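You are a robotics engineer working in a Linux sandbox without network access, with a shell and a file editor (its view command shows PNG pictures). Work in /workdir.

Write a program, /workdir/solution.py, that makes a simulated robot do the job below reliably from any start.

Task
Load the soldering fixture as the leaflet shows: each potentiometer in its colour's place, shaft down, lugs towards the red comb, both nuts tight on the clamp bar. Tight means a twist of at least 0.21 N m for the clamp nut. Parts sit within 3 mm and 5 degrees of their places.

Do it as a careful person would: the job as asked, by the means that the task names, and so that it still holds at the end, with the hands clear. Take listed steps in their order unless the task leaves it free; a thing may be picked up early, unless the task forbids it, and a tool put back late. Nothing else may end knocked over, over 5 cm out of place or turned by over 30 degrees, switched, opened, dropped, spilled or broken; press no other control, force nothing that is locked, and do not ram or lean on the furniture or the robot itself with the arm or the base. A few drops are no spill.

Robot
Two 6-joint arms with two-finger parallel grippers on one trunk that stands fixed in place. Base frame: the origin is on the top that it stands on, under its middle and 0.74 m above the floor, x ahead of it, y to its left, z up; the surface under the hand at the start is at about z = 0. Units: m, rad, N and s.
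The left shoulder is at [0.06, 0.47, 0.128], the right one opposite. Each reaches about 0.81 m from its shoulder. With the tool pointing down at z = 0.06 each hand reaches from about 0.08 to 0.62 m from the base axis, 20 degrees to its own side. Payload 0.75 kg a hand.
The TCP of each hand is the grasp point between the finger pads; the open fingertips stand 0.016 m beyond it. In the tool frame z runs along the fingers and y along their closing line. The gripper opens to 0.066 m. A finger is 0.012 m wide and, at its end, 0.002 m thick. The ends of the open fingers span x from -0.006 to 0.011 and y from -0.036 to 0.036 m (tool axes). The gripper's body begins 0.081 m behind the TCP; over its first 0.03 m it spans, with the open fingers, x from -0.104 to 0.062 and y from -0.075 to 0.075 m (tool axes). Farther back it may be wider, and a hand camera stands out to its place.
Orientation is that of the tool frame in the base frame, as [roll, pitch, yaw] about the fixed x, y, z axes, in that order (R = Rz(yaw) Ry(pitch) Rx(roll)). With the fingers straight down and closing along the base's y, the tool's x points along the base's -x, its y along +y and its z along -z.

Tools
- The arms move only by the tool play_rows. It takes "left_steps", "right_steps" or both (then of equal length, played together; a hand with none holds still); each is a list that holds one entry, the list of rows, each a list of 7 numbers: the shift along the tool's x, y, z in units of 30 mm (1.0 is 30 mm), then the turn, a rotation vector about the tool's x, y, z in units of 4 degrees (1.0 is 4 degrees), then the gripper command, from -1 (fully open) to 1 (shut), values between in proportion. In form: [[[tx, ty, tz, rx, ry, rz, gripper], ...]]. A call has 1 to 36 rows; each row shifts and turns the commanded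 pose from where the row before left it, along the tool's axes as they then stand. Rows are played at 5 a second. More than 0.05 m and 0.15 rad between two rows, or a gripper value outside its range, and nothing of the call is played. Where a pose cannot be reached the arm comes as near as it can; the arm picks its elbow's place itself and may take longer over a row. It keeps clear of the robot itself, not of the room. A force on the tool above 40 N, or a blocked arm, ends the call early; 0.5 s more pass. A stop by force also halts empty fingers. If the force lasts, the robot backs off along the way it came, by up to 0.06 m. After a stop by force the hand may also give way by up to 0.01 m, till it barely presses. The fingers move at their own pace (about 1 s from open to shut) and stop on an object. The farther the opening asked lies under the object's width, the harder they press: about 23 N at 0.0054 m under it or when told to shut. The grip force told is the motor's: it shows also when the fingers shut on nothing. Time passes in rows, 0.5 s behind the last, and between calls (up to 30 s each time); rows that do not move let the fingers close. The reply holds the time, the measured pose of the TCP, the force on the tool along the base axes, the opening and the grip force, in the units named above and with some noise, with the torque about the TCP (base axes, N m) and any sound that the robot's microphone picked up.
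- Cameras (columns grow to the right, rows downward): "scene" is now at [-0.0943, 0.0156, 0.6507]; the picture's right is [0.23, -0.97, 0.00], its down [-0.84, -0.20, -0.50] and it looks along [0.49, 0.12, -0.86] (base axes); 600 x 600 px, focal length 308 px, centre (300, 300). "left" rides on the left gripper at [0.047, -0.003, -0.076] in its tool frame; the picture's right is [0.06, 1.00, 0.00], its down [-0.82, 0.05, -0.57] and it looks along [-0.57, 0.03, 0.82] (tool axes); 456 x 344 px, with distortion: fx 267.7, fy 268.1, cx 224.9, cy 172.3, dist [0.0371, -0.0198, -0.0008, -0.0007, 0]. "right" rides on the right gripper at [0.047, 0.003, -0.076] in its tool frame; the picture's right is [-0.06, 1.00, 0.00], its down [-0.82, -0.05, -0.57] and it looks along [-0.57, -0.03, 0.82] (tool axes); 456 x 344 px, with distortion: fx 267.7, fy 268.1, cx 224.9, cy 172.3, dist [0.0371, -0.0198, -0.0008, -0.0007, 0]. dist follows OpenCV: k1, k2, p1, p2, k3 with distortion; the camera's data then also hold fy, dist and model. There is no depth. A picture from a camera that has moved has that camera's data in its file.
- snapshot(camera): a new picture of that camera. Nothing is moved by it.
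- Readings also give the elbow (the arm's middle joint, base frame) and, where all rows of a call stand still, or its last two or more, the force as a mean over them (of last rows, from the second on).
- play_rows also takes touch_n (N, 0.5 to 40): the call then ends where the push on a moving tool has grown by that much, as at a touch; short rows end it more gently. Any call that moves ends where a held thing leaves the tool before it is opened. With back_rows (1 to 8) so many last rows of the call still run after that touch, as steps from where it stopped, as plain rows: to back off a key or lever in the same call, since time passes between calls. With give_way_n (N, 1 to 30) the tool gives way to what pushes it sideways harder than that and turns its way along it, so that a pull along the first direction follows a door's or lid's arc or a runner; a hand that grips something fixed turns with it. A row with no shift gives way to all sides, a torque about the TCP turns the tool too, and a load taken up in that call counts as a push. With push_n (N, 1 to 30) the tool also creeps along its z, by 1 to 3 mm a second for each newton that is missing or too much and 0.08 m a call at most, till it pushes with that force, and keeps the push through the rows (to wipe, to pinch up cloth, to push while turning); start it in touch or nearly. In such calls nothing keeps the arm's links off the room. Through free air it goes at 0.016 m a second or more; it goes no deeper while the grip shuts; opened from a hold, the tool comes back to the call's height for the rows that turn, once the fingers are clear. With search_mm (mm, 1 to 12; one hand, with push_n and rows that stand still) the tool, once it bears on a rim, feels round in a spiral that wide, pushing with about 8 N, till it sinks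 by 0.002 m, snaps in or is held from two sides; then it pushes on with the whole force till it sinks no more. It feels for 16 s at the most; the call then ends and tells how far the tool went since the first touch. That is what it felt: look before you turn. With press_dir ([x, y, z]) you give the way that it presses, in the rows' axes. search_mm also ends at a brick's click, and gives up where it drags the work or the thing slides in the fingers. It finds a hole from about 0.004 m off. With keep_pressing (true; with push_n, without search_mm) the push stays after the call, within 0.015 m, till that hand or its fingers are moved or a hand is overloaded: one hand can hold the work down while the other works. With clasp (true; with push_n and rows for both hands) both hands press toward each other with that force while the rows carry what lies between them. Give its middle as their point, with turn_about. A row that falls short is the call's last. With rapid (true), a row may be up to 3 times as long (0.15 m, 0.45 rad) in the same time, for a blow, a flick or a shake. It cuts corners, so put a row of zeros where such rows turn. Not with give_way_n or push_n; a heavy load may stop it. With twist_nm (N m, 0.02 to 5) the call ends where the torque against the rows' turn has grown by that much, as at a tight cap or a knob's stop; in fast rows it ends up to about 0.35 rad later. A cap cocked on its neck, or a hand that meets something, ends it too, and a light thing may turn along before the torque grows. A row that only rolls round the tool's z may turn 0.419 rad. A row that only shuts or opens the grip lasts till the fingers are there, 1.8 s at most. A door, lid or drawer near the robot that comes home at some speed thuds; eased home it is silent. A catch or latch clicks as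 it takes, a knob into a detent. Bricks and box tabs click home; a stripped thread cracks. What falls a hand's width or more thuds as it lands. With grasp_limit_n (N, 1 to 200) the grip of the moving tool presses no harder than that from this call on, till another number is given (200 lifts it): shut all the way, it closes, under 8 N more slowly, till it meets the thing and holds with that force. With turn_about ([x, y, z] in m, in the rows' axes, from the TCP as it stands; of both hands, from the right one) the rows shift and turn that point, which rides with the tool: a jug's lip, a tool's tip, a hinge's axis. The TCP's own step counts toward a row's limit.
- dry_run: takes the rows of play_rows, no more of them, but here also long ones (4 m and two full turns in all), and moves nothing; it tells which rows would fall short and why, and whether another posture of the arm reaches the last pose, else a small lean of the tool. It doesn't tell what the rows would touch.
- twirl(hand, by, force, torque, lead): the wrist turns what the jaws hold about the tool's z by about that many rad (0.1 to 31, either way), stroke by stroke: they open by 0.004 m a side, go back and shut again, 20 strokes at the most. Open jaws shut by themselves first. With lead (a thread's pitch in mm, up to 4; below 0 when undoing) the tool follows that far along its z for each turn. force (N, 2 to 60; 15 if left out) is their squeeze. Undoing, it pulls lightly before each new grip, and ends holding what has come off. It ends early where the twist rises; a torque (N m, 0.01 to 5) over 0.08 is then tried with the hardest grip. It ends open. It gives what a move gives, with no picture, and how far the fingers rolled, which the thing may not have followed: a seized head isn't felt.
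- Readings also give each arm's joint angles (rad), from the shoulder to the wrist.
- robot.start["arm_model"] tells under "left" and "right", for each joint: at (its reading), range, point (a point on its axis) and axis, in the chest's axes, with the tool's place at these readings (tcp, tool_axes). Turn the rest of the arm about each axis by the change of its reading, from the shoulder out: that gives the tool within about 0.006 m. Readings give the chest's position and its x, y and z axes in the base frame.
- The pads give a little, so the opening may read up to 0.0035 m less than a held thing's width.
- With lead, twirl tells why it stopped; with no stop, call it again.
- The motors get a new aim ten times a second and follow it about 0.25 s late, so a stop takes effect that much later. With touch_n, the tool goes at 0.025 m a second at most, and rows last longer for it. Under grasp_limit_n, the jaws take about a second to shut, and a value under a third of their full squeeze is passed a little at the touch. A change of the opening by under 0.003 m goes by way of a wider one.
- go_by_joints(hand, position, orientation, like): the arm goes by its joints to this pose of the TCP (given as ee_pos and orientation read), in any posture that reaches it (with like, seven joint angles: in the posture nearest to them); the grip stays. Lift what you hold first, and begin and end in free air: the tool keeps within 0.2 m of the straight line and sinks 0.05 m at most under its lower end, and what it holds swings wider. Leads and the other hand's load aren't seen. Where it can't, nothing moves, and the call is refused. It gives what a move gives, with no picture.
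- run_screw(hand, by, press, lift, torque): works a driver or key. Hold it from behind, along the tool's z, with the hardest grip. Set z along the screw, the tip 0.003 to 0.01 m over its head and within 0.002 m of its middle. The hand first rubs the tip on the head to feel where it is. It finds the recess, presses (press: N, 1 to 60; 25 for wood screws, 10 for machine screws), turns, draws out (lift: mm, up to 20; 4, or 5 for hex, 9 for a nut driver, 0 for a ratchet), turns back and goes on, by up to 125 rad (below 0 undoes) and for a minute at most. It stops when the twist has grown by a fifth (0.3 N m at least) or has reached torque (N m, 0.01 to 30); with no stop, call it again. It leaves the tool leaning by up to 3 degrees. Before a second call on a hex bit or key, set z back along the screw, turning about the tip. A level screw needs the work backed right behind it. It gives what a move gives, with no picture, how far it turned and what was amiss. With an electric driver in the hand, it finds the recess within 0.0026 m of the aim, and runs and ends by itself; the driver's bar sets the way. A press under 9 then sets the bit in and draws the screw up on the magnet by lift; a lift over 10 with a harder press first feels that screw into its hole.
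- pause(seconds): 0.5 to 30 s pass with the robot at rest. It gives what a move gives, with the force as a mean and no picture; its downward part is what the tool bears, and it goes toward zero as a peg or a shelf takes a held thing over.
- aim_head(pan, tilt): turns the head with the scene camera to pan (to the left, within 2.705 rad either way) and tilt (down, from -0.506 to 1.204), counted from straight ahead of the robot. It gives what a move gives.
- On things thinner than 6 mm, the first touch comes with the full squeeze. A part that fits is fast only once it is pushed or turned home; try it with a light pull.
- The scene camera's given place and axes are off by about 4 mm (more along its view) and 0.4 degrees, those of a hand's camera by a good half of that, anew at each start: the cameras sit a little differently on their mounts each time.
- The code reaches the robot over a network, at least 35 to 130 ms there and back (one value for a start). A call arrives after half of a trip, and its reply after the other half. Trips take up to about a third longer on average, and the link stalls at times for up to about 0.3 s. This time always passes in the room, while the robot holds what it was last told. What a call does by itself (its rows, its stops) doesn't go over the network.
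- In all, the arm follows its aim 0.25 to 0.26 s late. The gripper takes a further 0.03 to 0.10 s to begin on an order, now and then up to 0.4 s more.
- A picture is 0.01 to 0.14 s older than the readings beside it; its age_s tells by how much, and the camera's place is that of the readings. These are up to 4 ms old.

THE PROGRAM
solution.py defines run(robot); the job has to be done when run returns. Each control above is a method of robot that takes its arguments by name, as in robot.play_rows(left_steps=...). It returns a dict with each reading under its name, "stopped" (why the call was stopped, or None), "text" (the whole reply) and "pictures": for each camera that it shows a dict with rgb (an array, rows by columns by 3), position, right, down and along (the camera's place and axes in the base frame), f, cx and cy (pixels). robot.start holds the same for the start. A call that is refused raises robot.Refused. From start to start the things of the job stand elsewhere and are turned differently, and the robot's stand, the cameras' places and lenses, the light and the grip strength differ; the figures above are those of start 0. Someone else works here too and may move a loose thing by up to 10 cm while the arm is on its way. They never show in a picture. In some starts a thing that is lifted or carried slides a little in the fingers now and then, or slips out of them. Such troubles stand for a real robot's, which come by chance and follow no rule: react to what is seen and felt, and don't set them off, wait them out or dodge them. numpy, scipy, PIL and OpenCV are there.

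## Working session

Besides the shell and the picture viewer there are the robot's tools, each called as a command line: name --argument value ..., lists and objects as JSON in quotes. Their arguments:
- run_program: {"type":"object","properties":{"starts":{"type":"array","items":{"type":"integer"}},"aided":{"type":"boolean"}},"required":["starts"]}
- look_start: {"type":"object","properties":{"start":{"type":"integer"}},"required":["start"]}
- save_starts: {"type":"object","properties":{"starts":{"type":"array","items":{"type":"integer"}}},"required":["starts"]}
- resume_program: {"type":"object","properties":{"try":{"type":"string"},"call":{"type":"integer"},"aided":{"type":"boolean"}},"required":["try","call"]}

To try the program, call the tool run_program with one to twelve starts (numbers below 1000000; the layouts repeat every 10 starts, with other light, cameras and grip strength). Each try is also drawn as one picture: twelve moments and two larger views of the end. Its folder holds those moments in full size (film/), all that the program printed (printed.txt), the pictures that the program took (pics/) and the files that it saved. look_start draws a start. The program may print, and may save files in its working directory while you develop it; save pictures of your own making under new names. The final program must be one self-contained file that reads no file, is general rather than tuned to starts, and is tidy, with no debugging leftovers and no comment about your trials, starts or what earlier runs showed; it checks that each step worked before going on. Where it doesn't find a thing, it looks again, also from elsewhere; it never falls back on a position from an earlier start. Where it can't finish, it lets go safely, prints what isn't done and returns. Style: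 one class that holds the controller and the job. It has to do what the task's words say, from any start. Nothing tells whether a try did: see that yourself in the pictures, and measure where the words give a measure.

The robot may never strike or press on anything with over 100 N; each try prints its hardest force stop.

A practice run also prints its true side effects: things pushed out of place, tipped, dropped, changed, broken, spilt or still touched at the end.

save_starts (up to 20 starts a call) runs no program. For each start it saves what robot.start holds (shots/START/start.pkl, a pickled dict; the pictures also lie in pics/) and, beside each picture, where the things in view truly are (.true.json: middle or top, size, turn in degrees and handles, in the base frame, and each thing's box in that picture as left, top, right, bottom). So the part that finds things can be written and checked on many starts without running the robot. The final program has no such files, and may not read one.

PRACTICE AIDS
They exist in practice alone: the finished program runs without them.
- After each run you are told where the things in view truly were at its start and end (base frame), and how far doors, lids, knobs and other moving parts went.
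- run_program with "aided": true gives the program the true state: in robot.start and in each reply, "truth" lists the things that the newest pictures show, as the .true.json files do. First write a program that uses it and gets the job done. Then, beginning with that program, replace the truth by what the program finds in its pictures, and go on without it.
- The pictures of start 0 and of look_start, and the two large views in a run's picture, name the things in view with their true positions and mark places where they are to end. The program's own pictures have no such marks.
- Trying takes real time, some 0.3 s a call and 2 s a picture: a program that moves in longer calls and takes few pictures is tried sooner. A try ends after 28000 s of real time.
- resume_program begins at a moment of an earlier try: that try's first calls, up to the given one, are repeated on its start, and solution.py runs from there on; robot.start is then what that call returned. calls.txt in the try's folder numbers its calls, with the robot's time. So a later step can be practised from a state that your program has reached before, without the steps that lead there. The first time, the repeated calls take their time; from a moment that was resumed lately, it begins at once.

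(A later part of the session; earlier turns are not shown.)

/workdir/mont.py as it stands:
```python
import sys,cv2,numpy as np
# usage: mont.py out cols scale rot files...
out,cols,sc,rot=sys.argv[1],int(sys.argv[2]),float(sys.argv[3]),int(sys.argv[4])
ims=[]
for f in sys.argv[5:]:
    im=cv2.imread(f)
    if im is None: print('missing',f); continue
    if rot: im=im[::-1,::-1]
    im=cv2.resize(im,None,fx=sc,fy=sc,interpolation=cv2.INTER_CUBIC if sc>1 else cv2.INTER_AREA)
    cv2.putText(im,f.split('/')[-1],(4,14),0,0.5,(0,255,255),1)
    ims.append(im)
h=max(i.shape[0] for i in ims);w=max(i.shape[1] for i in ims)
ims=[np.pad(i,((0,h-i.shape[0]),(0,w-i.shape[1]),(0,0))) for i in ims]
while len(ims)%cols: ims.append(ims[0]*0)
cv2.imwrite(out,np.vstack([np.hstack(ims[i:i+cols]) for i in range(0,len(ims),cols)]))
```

run_program --starts '[0]'

```text
start 0: the program ran to its end; ended at 200 s after 189 calls; force stops 0; side effects: none; picture: runs/004_start0/film.png
truly, at the start (base frame, m): nest bar middle [0.205, -0.105, 0.013], turned -4.0 degrees; clamp bar middle [0.225, -0.197, 0.007], turned 13.0 degrees; lead comb middle [0.294, -0.278, 0.014], turned -177.0 degrees; green potentiometer middle [0.141, 0.342, 0.016], turned 21.0 degrees; green potentiometer middle [0.395, 0.313, 0.016], turned 61.0 degrees; blue potentiometer middle [0.352, 0.523, 0.016], turned 94.0 degrees; green potentiometer middle [0.389, 0.175, 0.016], turned 38.0 degrees; blue potentiometer middle [0.44, 0.332, 0.016], turned -13.0 degrees; blue potentiometer middle [0.343, 0.28, 0.016], turned 44.0 degrees; green potentiometer middle [0.247, 0.542, 0.016], turned 86.0 degrees; blue potentiometer middle [0.157, 0.233, 0.016], turned -151.0 degrees; clamp nut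 middle [0.138, 0.082, 0.008], turned 68.0 degrees; clamp nut middle [0.377, 0.122, 0.008], turned 94.0 degrees; thumb nut middle [0.403, -0.468, 0.008], turned 90.0 degrees; thumb nut middle [0.338, -0.468, 0.008], turned 90.0 degrees; spacer middle [0.273, -0.468, 0.017], turned 90.0 degrees
truly, at the end (base frame, m): nest bar middle [0.205, -0.105, 0.013], turned -4.0 degrees; clamp bar middle [0.225, -0.197, 0.007], turned 13.0 degrees; lead comb middle [0.294, -0.278, 0.014], turned -177.0 degrees; green potentiometer middle [0.141, 0.342, 0.016], turned 21.0 degrees; green potentiometer middle [0.395, 0.313, 0.016], turned 61.0 degrees; blue potentiometer middle [0.352, 0.523, 0.016], turned 94.0 degrees; blue potentiometer middle [0.44, 0.332, 0.016], turned -13.0 degrees; blue potentiometer middle [0.343, 0.28, 0.016], turned 44.0 degrees; green potentiometer middle [0.247, 0.542, 0.016], turned 86.0 degrees; blue potentiometer middle [0.157, 0.233, 0.016], turned -151.0 degrees; clamp nut middle [0.138, 0.082, 0.008], turned 68.0 degrees; clamp nut middle [0.377, 0.122, 0.008], turned 94.0 degrees; thumb nut middle [0.403, -0.468, 0.008], turned 90.0 degrees; thumb nut middle [0.338, -0.468, 0.008], turned 90.0 degrees; spacer middle [0.273, -0.468, 0.017], turned 90.0 degrees; dimmer board middle [0.308, -0.365, 0.029], turned 0.0 degrees
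] F [1.5, -1.1, 0.4] None
dither 0.003 t 65.0 err mm [-1.   1.8 -5.9] deg [0.78 0.52 0.09] F [-1.1, 1.4, -0.8] None
dither 0.003 t 68.1 err mm [-1.2  1.4 -6.1] deg [0.78 0.52 0.09] F [0.5, -0.3, 1.0] None
dither 0.006 t 71.3 err mm [-1.2  1.  -6.4] deg [0.78 0.52 0.09] F [-1.2, 0.7, -0.2] None
dither 0.006 t 74.4 err mm [-1.1  1.2 -6.3] deg [0.78 0.52 0.09] F [0.5, 0.1, 1.1] None
dither 0.01 t 77.6 err mm [-1.7  1.6 -7. ] deg [1.01 0.57 0.09] F [-1.1, 2.0, -0.8] None
dither 0.01 t 80.7 err mm [-0.7  0.5 -5.7] deg [0.72 0.4  0.09] F [-1.4, -0.1, 0.1] None
move [0.03 0.   0.  ] t 81.8 err mm [-3.1  1.  -4.8] deg [0.72 0.4  0.09] F [-3.2, 2.9, -2.1] None
pause t 83.4 err mm [-2.6  0.8 -4.6] deg [0.72 0.4  0.09] F [-3.0, 2.9, -1.1] None
move [-0.03  0.    0.  ] t 84.5 err mm [  2.    1.2 -15.1] deg [1.81 1.32 0.07] F [3.5, -3.2, 1.7] None
pause t 86.1 err mm [  1.6   1.4 -15.2] deg [1.81 1.32 0.07] F [3.1, -3.9, 0.9] None
move [0.   0.03 0.  ] t 87.2 err mm [ -2.   -0.1 -13.2] deg [1.69 1.32 0.07] F [2.8, -4.3, 0.6] None
pause t 88.8 err mm [ -2.2   0.4 -13.1] deg [1.69 1.32 0.07] F [1.4, -2.7, 0.1] None
move [ 0.   -0.03  0.  ] t 89.9 err mm [-1.3  4.3 -5.8] deg [0.72 0.4  0.09] F [-2.4, 3.7, -1.5] None
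pause t 91.4 err mm [-1.4  3.6 -5.9] deg [0.72 0.4  0.09] F [-2.5, 2.5, -1.1] None
move [0.   0.   0.03] t 92.6 err mm [ -0.3   2.3 -13.3] deg [1.47 1.03 0.08] F [-0.8, 1.1, -1.2] None
pause t 94.1 err mm [ -0.2   1.8 -12.3] deg [1.41 1.03 0.08] F [-1.6, 1.4, -1.7] None
move [ 0.    0.   -0.03] t 95.3 err mm [ 0.5  1.6 -0.1] deg [0.43 0.23 0.09] F [0.2, -1.0, 1.6] None
pause t 96.8 err mm [ 0.2  1.6 -0.4] deg [0.43 0.23 0.09] F [0.3, -0.4, 1.7] None
t: 96.8
left_ee_pos: [0.3182, 0.1496, 0.1376]
left_orientation: [3.134, -0.004, -3.14]
left_wrist_force: [0.3, -0.4, 1.7]
left_mean force: [0.71, -0.78, 1.73]
left_wrist_torque: [0.08, 0.03, 0.01]
left_opening: 0.066
left_grip_force: 0.0
left_joint angles: [0.894, 0.213, 0.0, 1.597, -0.002, 1.339, 0.895]
left_elbow: [0.1361, 0.3749, 0.4091]
right_ee_pos: [0.3958, -0.4703, 0.2045]
right_orientation: [3.14, -0.009, -3.14]
right_wrist_force: [0.7, 0.8, -0.8]
right_mean force: [-0.14, 0.17, 0.08]
right_wrist_torque: [0.01, -0.04, 0.0]
right_opening: 0.066
right_grip_force: 0.0
right_joint angles: [-0.002, -0.068, 0.0, 1.73, 0.002, 1.491, -0.005]
right_elbow: [0.0989, -0.47, 0.431]
chest position: [-0.0, -0.0, 0.1278]
chest axes: [[1.0, 0.0, 0.0], [0.0, 1.0, 0.0], [0.0, 0.0, 1.0]]
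head pan, tilt: [0.234, 1.044]
refused
```

```bash
cd /workdir; cat runs/004_start0/printed.txt
```

```text
go t 1.5 err mm [-1.8  4.3 -4.9] deg [0.66 0.57 0.09] F [-2.5, 3.9, -1.1] None
pause t 4.0 err mm [-1.8  3.2 -5. ] deg [0.61 0.46 0.09] F [-2.7, 2.1, -0.5] None
pause t 6.6 err mm [-1.6  2.7 -4.8] deg [0.61 0.4  0.09] F [-2.1, 2.9, -0.5] None
pause t 9.1 err mm [-1.6  2.3 -4.8] deg [ 0.61  0.4  -0.04] F [-1.2, 1.7, 0.0] None
pause t 11.7 err mm [-1.5  2.  -4.8] deg [ 0.49  0.4  -0.04] F [-0.4, 1.5, 1.0] None
zero t 12.4 err mm [-1.5  2.  -4.8] deg [ 0.49  0.4  -0.04] F [-1.5, 1.0, -0.3] None
zero t 13.2 err mm [-1.5  1.9 -4.8] deg [ 0.49  0.4  -0.04] F [-1.3, 1.4, 0.1] None
zero t 13.9 err mm [-1.5  1.8 -4.8] deg [ 0.49  0.4  -0.04] F [-1.7, 1.8, 0.1] None
zero10 t 16.4 err mm [-1.3  1.7 -5. ] deg [ 0.49  0.4  -0.04] F [0.3, 1.0, -0.2] None
zero10 t 19.0 err mm [-1.2  1.5 -5.1] deg [ 0.49  0.29 -0.04] F [-0.7, 1.2, 0.2] None
zero10 t 21.5 err mm [-1.2  1.4 -5.2] deg [ 0.49  0.29 -0.04] F [-0.5, 1.4, -0.2] None
step 0 cmd 1.0 t 22.3 err mm [-1.2  1.3 -5.2] deg [ 0.49  0.29 -0.04] F [-1.2, 1.6, -1.0] None
step 0 cmd 2.0 t 23.0 err mm [-0.8  1.4 -5.2] deg [0.49 0.29 0.09] F [-2.9, 2.1, -0.3] None
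step 0 cmd 3.0 t 23.8 err mm [ 0.5  2.  -4.6] deg [ 0.49  0.29 -0.04] F [-3.1, 3.0, -1.6] None
step 0 cmd 4.0 t 24.5 err mm [ 1.   1.6 -4.9] deg [0.49 0.29 0.09] F [-2.9, 2.9, -0.9] None
step 0 cmd 5.0 t 25.3 err mm [ 1.6  1.8 -4.8] deg [ 0.49  0.29 -0.04] F [-1.8, 2.2, -0.3] None
step 0 cmd 6.0 t 26.0 err mm [ 3.   2.2 -5.4] deg [ 0.49  0.29 -0.04] F [-2.8, 2.9, -0.6] None
step 0 cmd 7.0 t 26.8 err mm [ 4.9  1.6 -5.7] deg [ 0.49  0.29 -0.04] F [-3.8, 3.5, -2.0] None
step 0 cmd 8.0 t 27.5 err mm [ 5.1  1.5 -5.6] deg [ 0.38  0.29 -0.03] F [-2.9, 3.4, -0.8] None
step 0 cmd 7.0 t 28.2 err mm [ 5.2  1.5 -5.5] deg [ 0.38  0.29 -0.03] F [-2.1, 1.3, -0.6] None
step 0 cmd 6.0 t 29.0 err mm [ 5.2  1.5 -5.5] deg [ 0.38  0.29 -0.03] F [-0.4, 0.2, 0.1] None
step 0 cmd 5.0 t 29.7 err mm [ 5.2  1.5 -5.5] deg [ 0.38  0.29 -0.03] F [-0.7, 0.6, -0.5] None
step 0 cmd 4.0 t 30.5 err mm [ 5.1  1.5 -5.6] deg [0.49 0.29 0.09] F [0.8, -0.6, -0.2] None
step 0 cmd 3.0 t 31.2 err mm [ 4.3  0.7 -5.8] deg [0.49 0.29 0.09] F [1.4, -1.3, 1.6] None
step 0 cmd 2.0 t 32.0 err mm [ 3.2  0.1 -5.8] deg [0.49 0.29 0.09] F [0.9, -1.6, 1.4] None
step 0 cmd 1.0 t 32.7 err mm [ 1.8  0.7 -6.9] deg [0.72 0.4  0.09] F [2.4, -3.5, 0.8] None
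step 0 cmd 0.0 t 33.5 err mm [ 1.1  0.  -7.2] deg [0.72 0.52 0.09] F [0.6, -2.1, 1.3] None
step 0 cmd -1.0 t 34.2 err mm [-0.4  0.7 -8.5] deg [0.89 0.57 0.09] F [1.3, -1.7, 1.8] None
step 0 cmd -2.0 t 35.0 err mm [-1.  -0.1 -8.7] deg [0.89 0.57 0.09] F [1.4, -1.4, 0.8] None
step 1 cmd 1.0 t 35.7 err mm [-1.8  0.5 -9.2] deg [1.01 0.69 0.09] F [1.8, -2.6, 0.7] None
step 1 cmd 2.0 t 36.5 err mm [ -2.9   1.9 -11.7] deg [1.29 0.92 0.08] F [1.9, -2.6, 0.7] None
step 1 cmd 3.0 t 37.2 err mm [ -3.    2.  -11.8] deg [1.29 0.92 0.08] F [1.8, -2.4, 0.1] None
step 1 cmd 4.0 t 38.0 err mm [ -3.5   3.  -12.5] deg [1.41 0.98 0.08] F [2.8, -4.4, 0.2] None
step 1 cmd 5.0 t 38.7 err mm [ -2.9   3.8 -12.8] deg [1.52 1.09 0.08] F [2.2, -2.9, 0.5] None
step 1 cmd 6.0 t 39.4 err mm [ -2.6   5.1 -13.9] deg [1.58 1.2  0.07] F [3.4, -3.4, 0.4] None
step 1 cmd 7.0 t 40.2 err mm [ -3.3   5.9 -14.4] deg [1.69 1.26 0.07] F [2.9, -3.9, 0.8] None
step 1 cmd 8.0 t 40.9 err mm [ -3.    7.3 -15. ] deg [1.69 1.26 0.07] F [3.3, -4.0, 0.5] None
step 1 cmd 7.0 t 41.7 err mm [ -3.1   7.4 -15. ] deg [1.69 1.26 0.07] F [2.6, -2.0, -1.7] None
step 1 cmd 6.0 t 42.4 err mm [ -3.1   7.4 -14.8] deg [1.69 1.26 0.07] F [0.8, -1.4, -0.4] None
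step 1 cmd 5.0 t 43.2 err mm [ -3.    7.4 -14.6] deg [1.69 1.26 0.07] F [0.3, 0.8, -0.8] None
step 1 cmd 4.0 t 43.9 err mm [ -3.    7.1 -14.2] deg [1.69 1.26 0.07] F [0.2, 1.3, -2.0] None
step 1 cmd 3.0 t 44.7 err mm [ -3.3   5.5 -13.1] deg [1.47 1.09 0.08] F [-0.6, 2.3, -2.7] None
step 1 cmd 2.0 t 45.4 err mm [ -3.1   5.  -12.5] deg [1.41 0.98 0.08] F [0.0, 1.4, -1.8] None
step 1 cmd 1.0 t 46.2 err mm [ -3.    4.1 -11. ] deg [1.29 0.98 0.08] F [-0.8, 1.2, -1.3] None
step 1 cmd 0.0 t 46.9 err mm [ -3.2   3.5 -10.5] deg [1.29 0.86 0.08] F [-1.6, 1.9, -2.1] None
step 1 cmd -1.0 t 47.6 err mm [-3.1  2.  -9. ] deg [1.06 0.8  0.08] F [-1.5, 2.7, -1.8] None
step 1 cmd -2.0 t 48.4 err mm [-3.2  0.6 -7.7] deg [0.89 0.57 0.09] F [-2.2, 2.3, -1.6] None
step 2 cmd 1.0 t 49.1 err mm [-3.3  0.7 -6.8] deg [1.01 0.69 0.09] F [-1.6, 2.6, -1.7] None
step 2 cmd 2.0 t 49.9 err mm [-2.9  0.1 -5.6] deg [0.89 0.57 0.09] F [-3.0, 3.2, -0.1] None
step 2 cmd 3.0 t 50.6 err mm [-3.1  0.1 -5. ] deg [1.01 0.69 0.09] F [-2.3, 2.7, -0.8] None
step 2 cmd 4.0 t 51.4 err mm [-3.   0.  -4.8] deg [1.01 0.69 0.09] F [-1.3, 3.6, -1.6] None
step 2 cmd 5.0 t 52.1 err mm [-3.1  0.1 -4.5] deg [1.12 0.69 0.08] F [-1.8, 3.4, -1.9] None
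step 2 cmd 6.0 t 52.9 err mm [-3.2  0.  -3.6] deg [1.06 0.8  0.08] F [-1.2, 2.0, -1.8] None
step 2 cmd 7.0 t 53.6 err mm [-3.1 -0.1 -3.4] deg [1.06 0.8  0.08] F [-0.6, 0.4, -0.9] None
step 2 cmd 8.0 t 54.4 err mm [-3.4  0.3 -3.1] deg [1.29 0.92 0.08] F [-1.4, 1.8, -1.4] None
step 2 cmd 7.0 t 55.1 err mm [-3.3  0.2 -2.8] deg [1.18 0.8  0.08] F [-0.8, 1.5, -1.1] None
step 2 cmd 6.0 t 55.9 err mm [-3.1 -0.1 -2.7] deg [1.12 0.8  0.08] F [0.4, 0.3, -0.1] None
step 2 cmd 5.0 t 56.6 err mm [-2.8 -0.3 -2.7] deg [1.01 0.69 0.09] F [0.3, 0.2, 0.1] None
step 2 cmd 4.0 t 57.4 err mm [-2.8 -0.4 -2.7] deg [1.01 0.69 0.09] F [0.1, -0.6, 0.7] None
step 2 cmd 3.0 t 58.1 err mm [-2.5 -0.8 -2.8] deg [0.89 0.57 0.09] F [0.3, 0.3, 0.0] None
step 2 cmd 2.0 t 58.8 err mm [-2.  -1.1 -3. ] deg [0.78 0.52 0.09] F [1.4, -0.6, 1.4] None
step 2 cmd 1.0 t 59.6 err mm [-2.1 -1.8 -3.1] deg [0.72 0.4  0.09] F [0.7, -1.3, 1.9] None
step 2 cmd 0.0 t 60.3 err mm [-2.4 -1.5 -4.4] deg [0.72 0.4  0.09] F [2.0, -2.1, 1.2] None
step 2 cmd -1.0 t 61.1 err mm [-3.  -1.  -6.3] deg [0.78 0.52 0.09] F [1.1, -1.2, 2.2] None
step 2 cmd -2.0 t 61.8 err mm [-3.  -0.9 -6.7] deg [0.78 0.52 0.09] F [1.5, -1.1, 0.4] None
dither 0.003 t 65.0 err mm [-1.   1.8 -5.9] deg [0.78 0.52 0.09] F [-1.1, 1.4, -0.8] None
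dither 0.003 t 68.1 err mm [-1.2  1.4 -6.1] deg [0.78 0.52 0.09] F [0.5, -0.3, 1.0] None
dither 0.006 t 71.3 err mm [-1.2  1.  -6.4] deg [0.78 0.52 0.09] F [-1.2, 0.7, -0.2] None
dither 0.006 t 74.4 err mm [-1.1  1.2 -6.3] deg [0.78 0.52 0.09] F [0.5, 0.1, 1.1] None
dither 0.01 t 77.6 err mm [-1.7  1.6 -7. ] deg [1.01 0.57 0.09] F [-1.1, 2.0, -0.8] None
dither 0.01 t 80.7 err mm [-0.7  0.5 -5.7] deg [0.72 0.4  0.09] F [-1.4, -0.1, 0.1] None
move [0.03 0.   0.  ] t 81.8 err mm [-3.1  1.  -4.8] deg [0.72 0.4  0.09] F [-3.2, 2.9, -2.1] None
pause t 83.4 err mm [-2.6  0.8 -4.6] deg [0.72 0.4  0.09] F [-3.0, 2.9, -1.1] None
move [-0.03  0.    0.  ] t 84.5 err mm [  2.    1.2 -15.1] deg [1.81 1.32 0.07] F [3.5, -3.2, 1.7] None
pause t 86.1 err mm [  1.6   1.4 -15.2] deg [1.81 1.32 0.07] F [3.1, -3.9, 0.9] None
move [0.   0.03 0.  ] t 87.2 err mm [ -2.   -0.1 -13.2] deg [1.69 1.32 0.07] F [2.8, -4.3, 0.6] None
pause t 88.8 err mm [ -2.2   0.4 -13.1] deg [1.69 1.32 0.07] F [1.4, -2.7, 0.1] None
move [ 0.   -0.03  0.  ] t 89.9 err mm [-1.3  4.3 -5.8] deg [0.72 0.4  0.09] F [-2.4, 3.7, -1.5] None
pause t 91.4 err mm [-1.4  3.6 -5.9] deg [0.72 0.4  0.09] F [-2.5, 2.5, -1.1] None
move [0.   0.   0.03] t 92.6 err mm [ -0.3   2.3 -13.3] deg [1.47 1.03 0.08] F [-0.8, 1.1, -1.2] None
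pause t 94.1 err mm [ -0.2   1.8 -12.3] deg [1.41 1.03 0.08] F [-1.6, 1.4, -1.7] None
move [ 0.    0.   -0.03] t 95.3 err mm [ 0.5  1.6 -0.1] deg [0.43 0.23 0.09] F [0.2, -1.0, 1.6] None
pause t 96.8 err mm [ 0.2  1.6 -0.4] deg [0.43 0.23 0.09] F [0.3, -0.4, 1.7] None
t: 96.8
left_ee_pos: [0.3182, 0.1496, 0.1376]
left_orientation: [3.134, -0.004, -3.14]
left_wrist_force: [0.3, -0.4, 1.7]
left_mean force: [0.71, -0.78, 1.73]
left_wrist_torque: [0.08, 0.03, 0.01]
left_opening: 0.066
left_grip_force: 0.0
left_joint angles: [0.894, 0.213, 0.0, 1.597, -0.002, 1.339, 0.895]
left_elbow: [0.1361, 0.3749, 0.4091]
right_ee_pos: [0.3958, -0.4703, 0.2045]
right_orientation: [3.14, -0.009, -3.14]
right_wrist_force: [0.7, 0.8, -0.8]
right_mean force: [-0.14, 0.17, 0.08]
right_wrist_torque: [0.01, -0.04, 0.0]
right_opening: 0.066
right_grip_force: 0.0
right_joint angles: [-0.002, -0.068, 0.0, 1.73, 0.002, 1.491, -0.005]
right_elbow: [0.0989, -0.47, 0.431]
chest position: [-0.0, -0.0, 0.1278]
chest axes: [[1.0, 0.0, 0.0], [0.0, 1.0, 0.0], [0.0, 0.0, 1.0]]
head pan, tilt: [0.234, 1.044]
refused
```

```bash
cd /workdir; cat > kin.py <<'EOF'
import numpy as np
from scipy.spatial.transform import Rotation as Rot
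def rx(a): c,s=np.cos(a),np.sin(a); return np.array([[1,0,0],[0,c,-s],[0,s,c]])
def ry(a): c,s=np.cos(a),np.sin(a); return np.array([[c,0,s],[0,1,0],[-s,0,c]])
def rz(a): c,s=np.cos(a),np.sin(a); return np.array([[c,-s,0],[s,c,0],[0,0,1]])
SIDE={'left':1,'right':-1}
def q6(hand,j):
    s=-SIDE[hand]
    return np.array([s*j[0],j[1],j[3],s*j[4],j[5],s*j[6]])
L1,L2,L3,OFF=0.3,0.3,0.1997,0.05955
def fk(hand,q,full=False):
    p=np.array([0.06,0.47*SIDE[hand],0.1279]);R=rz(q[0]);ax=[np.array([0,0,1.])];pt=[p]
    ax.append(R[:,1]);pt.append(p);R=R@ry(q[1]);p=p+R@[OFF,0,L1]
    ax.append(R[:,1]);pt.append(p);R=R@ry(q[2]);ax.append(R[:,2]);pt.append(p);R=R@rz(q[3]);p=p+R@[0,0,L2]
    ax.append(R[:,1]);pt.append(p);R=R@ry(q[4]);ax.append(R[:,2]);pt.append(p);R=R@rz(q[5]);p=p+R@[0,0,L3]
    if full: return p,R,np.array(ax),np.array(pt)
    return p,R
def jac(hand,q):
    p,R,ax,pt=fk(hand,q,True)
    return np.vstack([np.cross(ax,p-pt).T,ax.T])
def ik(hand,p,R,q):
    q=np.array(q,float)
    for i in range(20):
        p0,R0=fk(hand,q)
        e=np.r_[p-p0,Rot.from_matrix(R@R0.T).as_rotvec()]
        if np.abs(e).max()<1e-8: break
        q+=np.linalg.solve(jac(hand,q),e)
    return q
def pose(r,hand):
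    return np.array(r[hand+'_ee_pos']),Rot.from_euler('xyz',r[hand+'_orientation']).as_matrix()
def down(head, tilt=0):
    return Rot.from_euler('z',head,degrees=True).as_matrix()@Rot.from_euler('y',-tilt,degrees=True).as_matrix()@np.diag([-1.,1,-1])
EOF
cat > an1.py <<'EOF'
import pickle,numpy as np
from kin import *
np.set_printoptions(precision=1,suppress=True,linewidth=160)
log=pickle.load(open('runs/004_start0/log.pkl','rb'))
H='left';E=[];D=[]
for tag,r,k in log:
    if tag=='snap':continue
    if tag=='go': pc,Rc=np.array(k['p']),k['R']
    if tag=='rows':
        for q in k['rows']:
            pc=pc+Rc@np.array(q[:3])*0.03
    j=q6(H,r[H+'_joint angles']);p,R=pose(r,H)
    p0,R0=fk(H,j)
    E.append(np.r_[(p-p0)*1e3,Rot.from_matrix(R@R0.T).as_rotvec()*1e3])
    q=ik(H,p,R,j);qc=ik(H,pc,Rc,j)
    D.append((r['t'],*q,*qc))
    if r['t']>97 and tag=='pause': print(r['t'],np.round(q,2).tolist(),(q-qc)*1e3)
E=np.array(E);print(E.mean(0),E.std(0))
D=np.array(D);D=D[D[:,0]<97]
import importlib.util;print(importlib.util.find_spec('matplotlib'))
for d in D: print(d[0],(d[7:]-D[0,7:])*1e3,(d[1:7]-d[7:])*1e3)
EOF
python3 an1.py
```

```text
99.2 [-0.97, 0.21, 1.32, -0.06, 1.92, -0.69] [ 2.2 33.3  9.1  2.4 -1.2 -0.7]
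101.9 [-0.89, -0.07, 1.94, 0.03, 1.23, -0.5] [-3.1 30.5 -3.6  0.4  6.1 -3.9]
104.2 [-0.54, -0.04, 1.77, -0.39, 1.57, -1.04] [-3.5 -0.1 14.6  5.  -5.1  1.4]
107.0 [-1.14, -0.05, 1.69, 0.17, 1.59, 0.39] [ 2.2  4.7 13.4 -2.5 -2.  -2.1]
109.4 [-0.7, 0.09, 1.53, -0.18, 1.65, -0.34] [-3.3  3.3 13.6  3.6 -4.5  7.8]
111.6 [-0.94, 0.29, 1.35, -0.06, 1.7, -0.84] [ 2.7  4.9 12.2 -1.2 -2.3  4.5]
114.2 [-0.85, -0.25, 2.06, -0.13, 1.18, 0.04] [-1.3 25.9 -2.7  3.   7.1 -3.1]
117.2 [-0.96, 0.45, 1.01, -0.08, 1.89, -0.53] [ 1.5  4.3 13.7  0.5 -3.2 -1.7]
120.6 [-0.68, 0.05, 1.81, -0.14, 1.41, 1.67] [-1.2 34.1 -2.8  2.7  5.   2.3]
123.4 [-1.06, 0.61, 0.96, 0.12, 1.89, 0.35] [ 4.3  4.1 14.7 -6.  -5.8  8.1]
125.5 [-1.12, 0.56, 0.9, 0.13, 2.03, 0.08] [ 2.5 46.2  5.4  1.6  1.2  4.3]
128.4 [-0.61, -0.26, 1.9, -0.2, 1.43, 1.29] [-5.1 24.1  1.9  6.2  0.4 -4.4]
131.1 [-0.81, -0.39, 2.0, -0.08, 1.38, 0.41] [101.5  81.6 -34.6 -57.9  27.7 311.2]
134.6 [-0.97, -0.02, 1.6, -0.09, 1.47, -1.83] [ 3.2  3.3 12.3  1.  -0.2  2.3]
137.9 [-0.91, 0.07, 1.53, -0.07, 1.48, 0.19] [-1.5  0.3 16.2 -1.3 -4.9 -3.4]
141.2 [-1.15, 0.25, 1.3, 0.18, 1.82, -1.92] [ 1.   0.8 16.   0.2 -6.   3. ]
145.6 [-0.62, 0.23, 1.57, -0.25, 1.47, 1.5] [-0.9 37.4 -1.3  2.2  3.5  1.1]
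149.7 [-1.33, 0.21, 1.37, 0.2, 1.68, -1.64] [ 4.  27.2 12.5 -4.8 -5.1  3. ]
153.9 [-0.84, 0.05, 1.81, -0.07, 1.35, 1.65] [-1.5 31.2  0.3  1.6 -1.1 -1.5]
157.7 [-0.86, -0.16, 2.02, -0.14, 1.26, -0.98] [ 3.1 23.5  3.2  0.5 -0.4  6.4]
160.5 [-0.93, 0.36, 1.27, -0.06, 1.7, 0.41] [ 2.2  5.7 11.6  1.  -0.7 -4.1]
163.7 [-0.8, 0.23, 1.42, -0.26, 1.68, -1.42] [-1.6 33.7  2.6  1.3  0.5  5.2]
165.8 [-0.98, 0.04, 1.61, -0.03, 1.6, -1.33] [ 1.  32.3 -1.8  0.8  3.5 -4.4]
167.9 [-0.76, -0.02, 1.84, -0.18, 1.33, -1.61] [-2.9 28.6  0.8  5.1  1.4  2.7]
170.9 [-1.05, -0.26, 1.92, 0.11, 1.3, 0.03] [ 6.1 25.1 -0.9 -4.8  6.2 -0.9]
173.8 [-1.08, 0.05, 1.55, 0.19, 1.44, 1.49] [ 1.2  1.4 16.2 -0.3 -4.7 -0.9]
177.9 [-0.8, -0.05, 1.82, -0.35, 1.29, -1.58] [-2.  31.1 -3.2  4.8  5.6 -1.3]
180.7 [-1.03, -0.31, 1.98, -0.03, 1.24, -0.2] [ 6.8 21.6  2.7 -6.5  0.2 -2.1]
183.6 [-0.95, 0.31, 1.36, -0.08, 1.53, -1.55] [-3.2  6.  10.1  3.   0.   0.4]
185.8 [-1.08, -0.07, 1.72, 0.13, 1.48, -1.69] [ 4.3 26.8  1.1 -5.3 -0.2  7. ]
188.1 [-0.75, 0.22, 1.53, -0.22, 1.59, -1.25] [-4.1  3.3 13.8  5.7 -3.7 -1.2]
191.0 [-0.95, -0.1, 1.85, -0.06, 1.24, 0.23] [ 1.8 31.4 -3.8  1.7  7.8 -7.4]
194.4 [-1.0, 0.09, 1.66, -0.04, 1.44, -1.95] [1.8 5.5 8.  1.8 2.8 5.6]
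197.4 [-0.94, -0.12, 1.76, -0.12, 1.49, -0.43] [-3.5 28.4 -0.6  2.2 -0.8 -4.2]
200.1 [-1.15, 0.26, 1.37, 0.2, 1.55, 0.82] [ 1.3  5.5  9.9 -0.6  0.9 -0.5]
[-0.   0.   0.1 -0.1 -0.5  0.7] [0.3 0.2 0.3 1.2 1.  1.1]
None
1.5 [0. 0. 0. 0. 0. 0.] [ 3.4 -0.6 17.8 -0.4 -1.9  2. ]
4.0 [-0.  0.  0.  0. -0. -0.] [ 1.3  0.9 16.   0.5 -3.6 -0.4]
6.6 [-0.  0. -0.  0.  0. -0.] [ 0.5  1.9 13.8  1.3 -3.1 -1.3]
9.1 [-0.  0. -0.  0.  0. -0.] [-0.1  2.9 12.4  1.3 -2.7  0.2]
11.7 [-0.  0. -0.  0.  0. -0.] [ 0.2  2.9 12.4 -0.  -4.2  0.9]
12.4 [-0.  0. -0.  0.  0. -0.] [ 0.2  2.9 12.4 -0.  -4.2  0.9]
13.2 [-0.  0. -0.  0.  0. -0.] [ 0.1  3.1 12.1 -0.  -4.1  0.7]
13.9 [-0.  0. -0.  0.  0. -0.] [-0.1  3.4 11.7 -0.  -4.   0.6]
16.4 [-0.  0. -0.  0.  0. -0.] [ 0.2  4.2 11.3 -0.  -4.4  0.8]
19.0 [-0.  0. -0.  0.  0. -0.] [-0.7  4.2 11.6  1.6 -6.  -0.5]
21.5 [-0.  0. -0.  0.  0. -0.] [-0.9  4.5 11.5  1.6 -6.2 -0.6]
22.3 [ 1.9  2.  -2.9  0.   0.8  1.9] [-2.9  2.7 14.   1.6 -6.9 -2.7]
23.0 [ 3.8  4.1 -5.8  0.   1.7  3.8] [-3.9  1.2 16.1  1.6 -7.5 -5.8]
23.8 [ 5.6  6.1 -8.7  0.   2.5  5.6] [-2.4 -0.2 16.   1.6 -6.1 -2.1]
24.5 [  7.5   8.2 -11.6   0.    3.4   7.5] [-3.9  0.  16.8  1.6 -7.  -5.9]
25.3 [  9.3  10.3 -14.5   0.    4.3   9.3] [-4.3 -1.4 18.5  1.6 -7.3 -4.1]
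26.0 [ 11.2  12.3 -17.5   0.    5.2  11.2] [-3.  -1.1 20.1  1.7 -9.2 -2.8]
26.8 [ 13.   14.4 -20.4   0.    6.   13. ] [-2.2  2.5 16.1  1.7 -8.7 -2. ]
27.5 [ 14.9  16.5 -23.4   0.    6.9  14.9] [ -3.2  -0.   19.3   0.4 -11.   -2.7]
28.2 [ 13.   14.4 -20.4   0.    6.   13. ] [-1.2  2.2 15.8  0.4 -9.7 -0.7]
29.0 [ 11.2  12.3 -17.5   0.    5.2  11.2] [ 0.6  4.2 12.8  0.4 -8.8  1.2]
29.7 [  9.3  10.3 -14.5   0.    4.3   9.3] [ 2.5  6.3  9.9  0.4 -7.9  3. ]
30.5 [  7.5   8.2 -11.6   0.    3.4   7.5] [ 3.6  9.2  6.1  1.7 -5.5  1.6]
31.2 [ 5.6  6.1 -8.7  0.   2.5  5.6] [ 2.7 11.8  3.1  1.6 -5.1  0.8]
32.0 [ 3.8  4.1 -5.8  0.   1.7  3.8] [ 1.6 13.1  1.3  1.6 -4.6 -0.3]
32.7 [ 1.9  2.  -2.9  0.   0.8  1.9] [ 1.3 14.5  3.1  2.6 -3.4 -0.8]
33.5 [-0. -0.  0.  0. -0. -0.] [ 1.6 17.9 -0.7  1.  -1.8 -0.2]
34.2 [-1.9 -2.   2.9  0.  -0.8 -1.9] [ 1.2 18.2  3.5  2.1 -3.3 -0.8]
35.0 [-3.8 -4.1  5.7  0.  -1.7 -3.8] [ 0.8 21.1  0.   2.  -2.7 -1.2]
35.7 [-2.2 -6.6  9.3  0.  -2.7 -2.2] [-1.2 22.8 -0.5  1.7 -1.  -3.1]
36.5 [-0.7 -9.1 12.8  0.  -3.7 -0.7] [-2.7 25.8  3.9  1.7 -2.1 -4.5]
37.2 [  0.8 -11.6  16.3   0.   -4.7   0.8] [-4.3 28.   1.3  1.7 -1.6 -6.1]
38.0 [  2.4 -14.1  19.8   0.   -5.7   2.4] [-5.5 29.   2.3  2.2 -1.5 -7.4]
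38.7 [  3.9 -16.5  23.2   0.   -6.7   3.9] [-4.5 32.8 -1.9  2.   1.7 -6.4]
39.4 [  5.5 -19.   26.7   0.   -7.7   5.5] [-3.1 34.9 -1.   1.2  0.8 -4.7]
40.2 [  7.1 -21.5  30.2   0.   -8.7   7.1] [-5.  35.9 -0.5  1.7  1.5 -6.7]
40.9 [  8.6 -24.   33.6   0.   -9.6   8.6] [-3.8 36.1  1.4  1.8 -0.6 -5.6]
41.7 [  7.1 -21.5  30.2   0.   -8.7   7.1] [-2.3 33.1  5.5  1.8 -1.8 -4. ]
42.4 [  5.5 -19.   26.7   0.   -7.7   5.5] [-0.7 30.5  8.5  1.8 -2.1 -2.5]
43.2 [  3.9 -16.5  23.2   0.   -6.7   3.9] [ 1.  28.  11.2  1.8 -2.4 -0.7]
43.9 [  2.4 -14.1  19.8   0.   -5.7   2.4] [ 2.1 25.9 12.8  1.7 -1.9  0.4]
44.7 [  0.8 -11.6  16.3   0.   -4.7   0.8] [ 0.7 22.6 13.6  1.4 -4.3 -1. ]
45.4 [-0.7 -9.1 12.8  0.  -3.7 -0.7] [ 1.4 19.9 15.2  2.4 -5.3 -0.6]
46.2 [-2.2 -6.6  9.3  0.  -2.7 -2.2] [ 2.4 17.5 13.4  1.  -2.6  0.7]
46.9 [-3.8 -4.1  5.7  0.  -1.7 -3.8] [ 1.9 14.8 15.4  2.6 -3.2 -0.2]
47.6 [-5.3 -1.5  2.2  0.  -0.6 -5.3] [ 2.1 12.5 13.3  0.8 -2.6  0.5]
48.4 [-6.8  1.  -1.4  0.   0.4 -6.8] [ 0.7  9.1 13.7  2.  -4.3 -1.3]
49.1 [-6.8  0.2 -3.7  0.   3.5 -6.8] [ 0.9 10.5 12.1  1.7 -1.3 -1. ]
49.9 [-6.8 -0.5 -6.1  0.   6.6 -6.8] [ 0.6 10.7 11.   2.  -3.3 -1.4]
50.6 [-6.8 -1.3 -8.5  0.   9.7 -6.8] [ 0.3 12.4 10.   1.7 -1.2 -1.5]
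51.4 [ -6.8  -2.  -10.8   0.   12.9  -6.8] [ 0.4 13.4 11.3  1.7 -3.5 -1.5]
52.1 [ -6.8  -2.7 -13.2   0.   16.   -6.8] [-0.3 14.5 12.2  2.9 -3.9 -2.4]
52.9 [ -6.8  -3.4 -15.6   0.   19.1  -6.8] [ 0.4 14.8 12.1  0.7 -3.6 -1.2]
53.6 [ -6.8  -4.2 -18.1   0.   22.2  -6.8] [ 0.5 15.8 13.4  0.7 -5.9 -1.1]
54.4 [ -6.8  -4.8 -20.5   0.   25.3  -6.8] [ 0.1 17.5 13.5  1.6 -3.3 -1.7]
55.1 [ -6.8  -4.2 -18.1   0.   22.2  -6.8] [-0.1 15.2 12.2  2.  -2.6 -1.9]
55.9 [ -6.8  -3.4 -15.6   0.   19.1  -6.8] [ 0.2 15.1  8.6  1.3  0.3 -1.6]
56.6 [ -6.8  -2.7 -13.2   0.   16.   -6.8] [ 0.3 13.6  7.2  1.6  0.4 -1.6]
57.4 [ -6.8  -2.  -10.8   0.   12.9  -6.8] [ 0.1 13.2  4.5  1.6  3.6 -1.7]
58.1 [-6.8 -1.3 -8.5  0.   9.7 -6.8] [-0.1 12.3  2.6  2.   3.6 -2. ]
58.8 [-6.8 -0.5 -6.1  0.   6.6 -6.8] [ 0.7 12.1  0.1  1.5  4.1 -1.2]
59.6 [-6.8  0.2 -3.7  0.   3.5 -6.8] [-1.  11.6 -2.4  2.4  5.  -3.1]
60.3 [-6.8  1.  -1.4  0.   0.4 -6.8] [-1.1 10.5  0.2  2.4  3.5 -3.3]
61.1 [-6.8  1.7  1.   0.  -2.7 -6.8] [-1.1 10.2  3.9  1.5  2.2 -3. ]
61.8 [-6.8  2.5  3.3  0.  -5.8 -6.8] [-0.9  9.5  2.8  1.5  4.  -2.8]
65.0 [-6.8  2.5  3.3  0.  -5.8 -6.8] [ 0.1  8.7  8.   1.5 -0.5 -1.8]
68.1 [-6.8  2.5  3.3  0.  -5.8 -6.8] [-0.8  9.5  7.6  1.5 -0.8 -2.7]
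71.3 [-6.8  2.5  3.3  0.  -5.8 -6.8] [-1.5 10.7  6.8  1.5 -1.3 -3.3]
74.4 [-6.8  2.5  3.3  0.  -5.8 -6.8] [-1.  10.3  7.1  1.5 -1.2 -2.9]
77.6 [-6.8  2.5  3.3  0.  -5.8 -6.8] [-2.3 11.1  8.4  3.2  0.5 -4.6]
80.7 [-6.8  2.5  3.3  0.  -5.8 -6.8] [-1.7 11.1  3.9  2.4 -0.8 -3.9]
81.8 [ 47.4  65.8 -88.1   0.   22.3  47.4] [-5.3  3.5 11.3  3.2 -0.7 -7.5]
83.4 [ 47.4  65.8 -88.1   0.   22.3  47.4] [-4.7  5.   8.5  3.2  0.7 -6.9]
84.5 [-6.8  2.5  3.3  0.  -5.8 -6.8] [ 4.7 38.9 -3.3  2.   3.4  2.9]
86.1 [-6.8  2.5  3.3  0.  -5.8 -6.8] [ 4.2 37.7 -1.2  2.   2.5  2.5]
87.2 [ 41.3 -70.7 104.4   0.  -33.7  41.3] [-5.1 31.8  2.9  2.2  2.7 -7. ]
88.8 [ 41.3 -70.7 104.4   0.  -33.7  41.3] [-4.7 30.2  4.9  2.2  2.4 -6.5]
89.9 [-6.8  2.5  3.3  0.  -5.8 -6.8] [ 2.9  0.5 19.3  2.5 -5.6  0.7]
91.4 [-6.8  2.5  3.3  0.  -5.8 -6.8] [ 1.7  2.1 17.4  2.5 -5.3 -0.5]
92.6 [ -6.8 -16.6 -71.8   0.   88.4  -6.8] [ 2.  21.4 15.2  2.  -5.4  0.3]
94.1 [ -6.8 -16.6 -71.8   0.   88.4  -6.8] [ 1.7 21.8 11.3  1.4 -2.7  0.1]
95.3 [-6.8  2.5  3.3  0.  -5.8 -6.8] [ 2.6  2.5 -3.2  1.7  9.1  0.6]
96.8 [-6.8  2.5  3.3  0.  -5.8 -6.8] [ 2.   2.1 -1.6  1.7  7.9  0.1]
```

```bash
cd /workdir; d=runs/004_start0/pics; python3 mont.py tmp/a.png 4 1 1 $(ls $d/*_left.png | sed -n 2,17p)
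```

```text
(no output)
```

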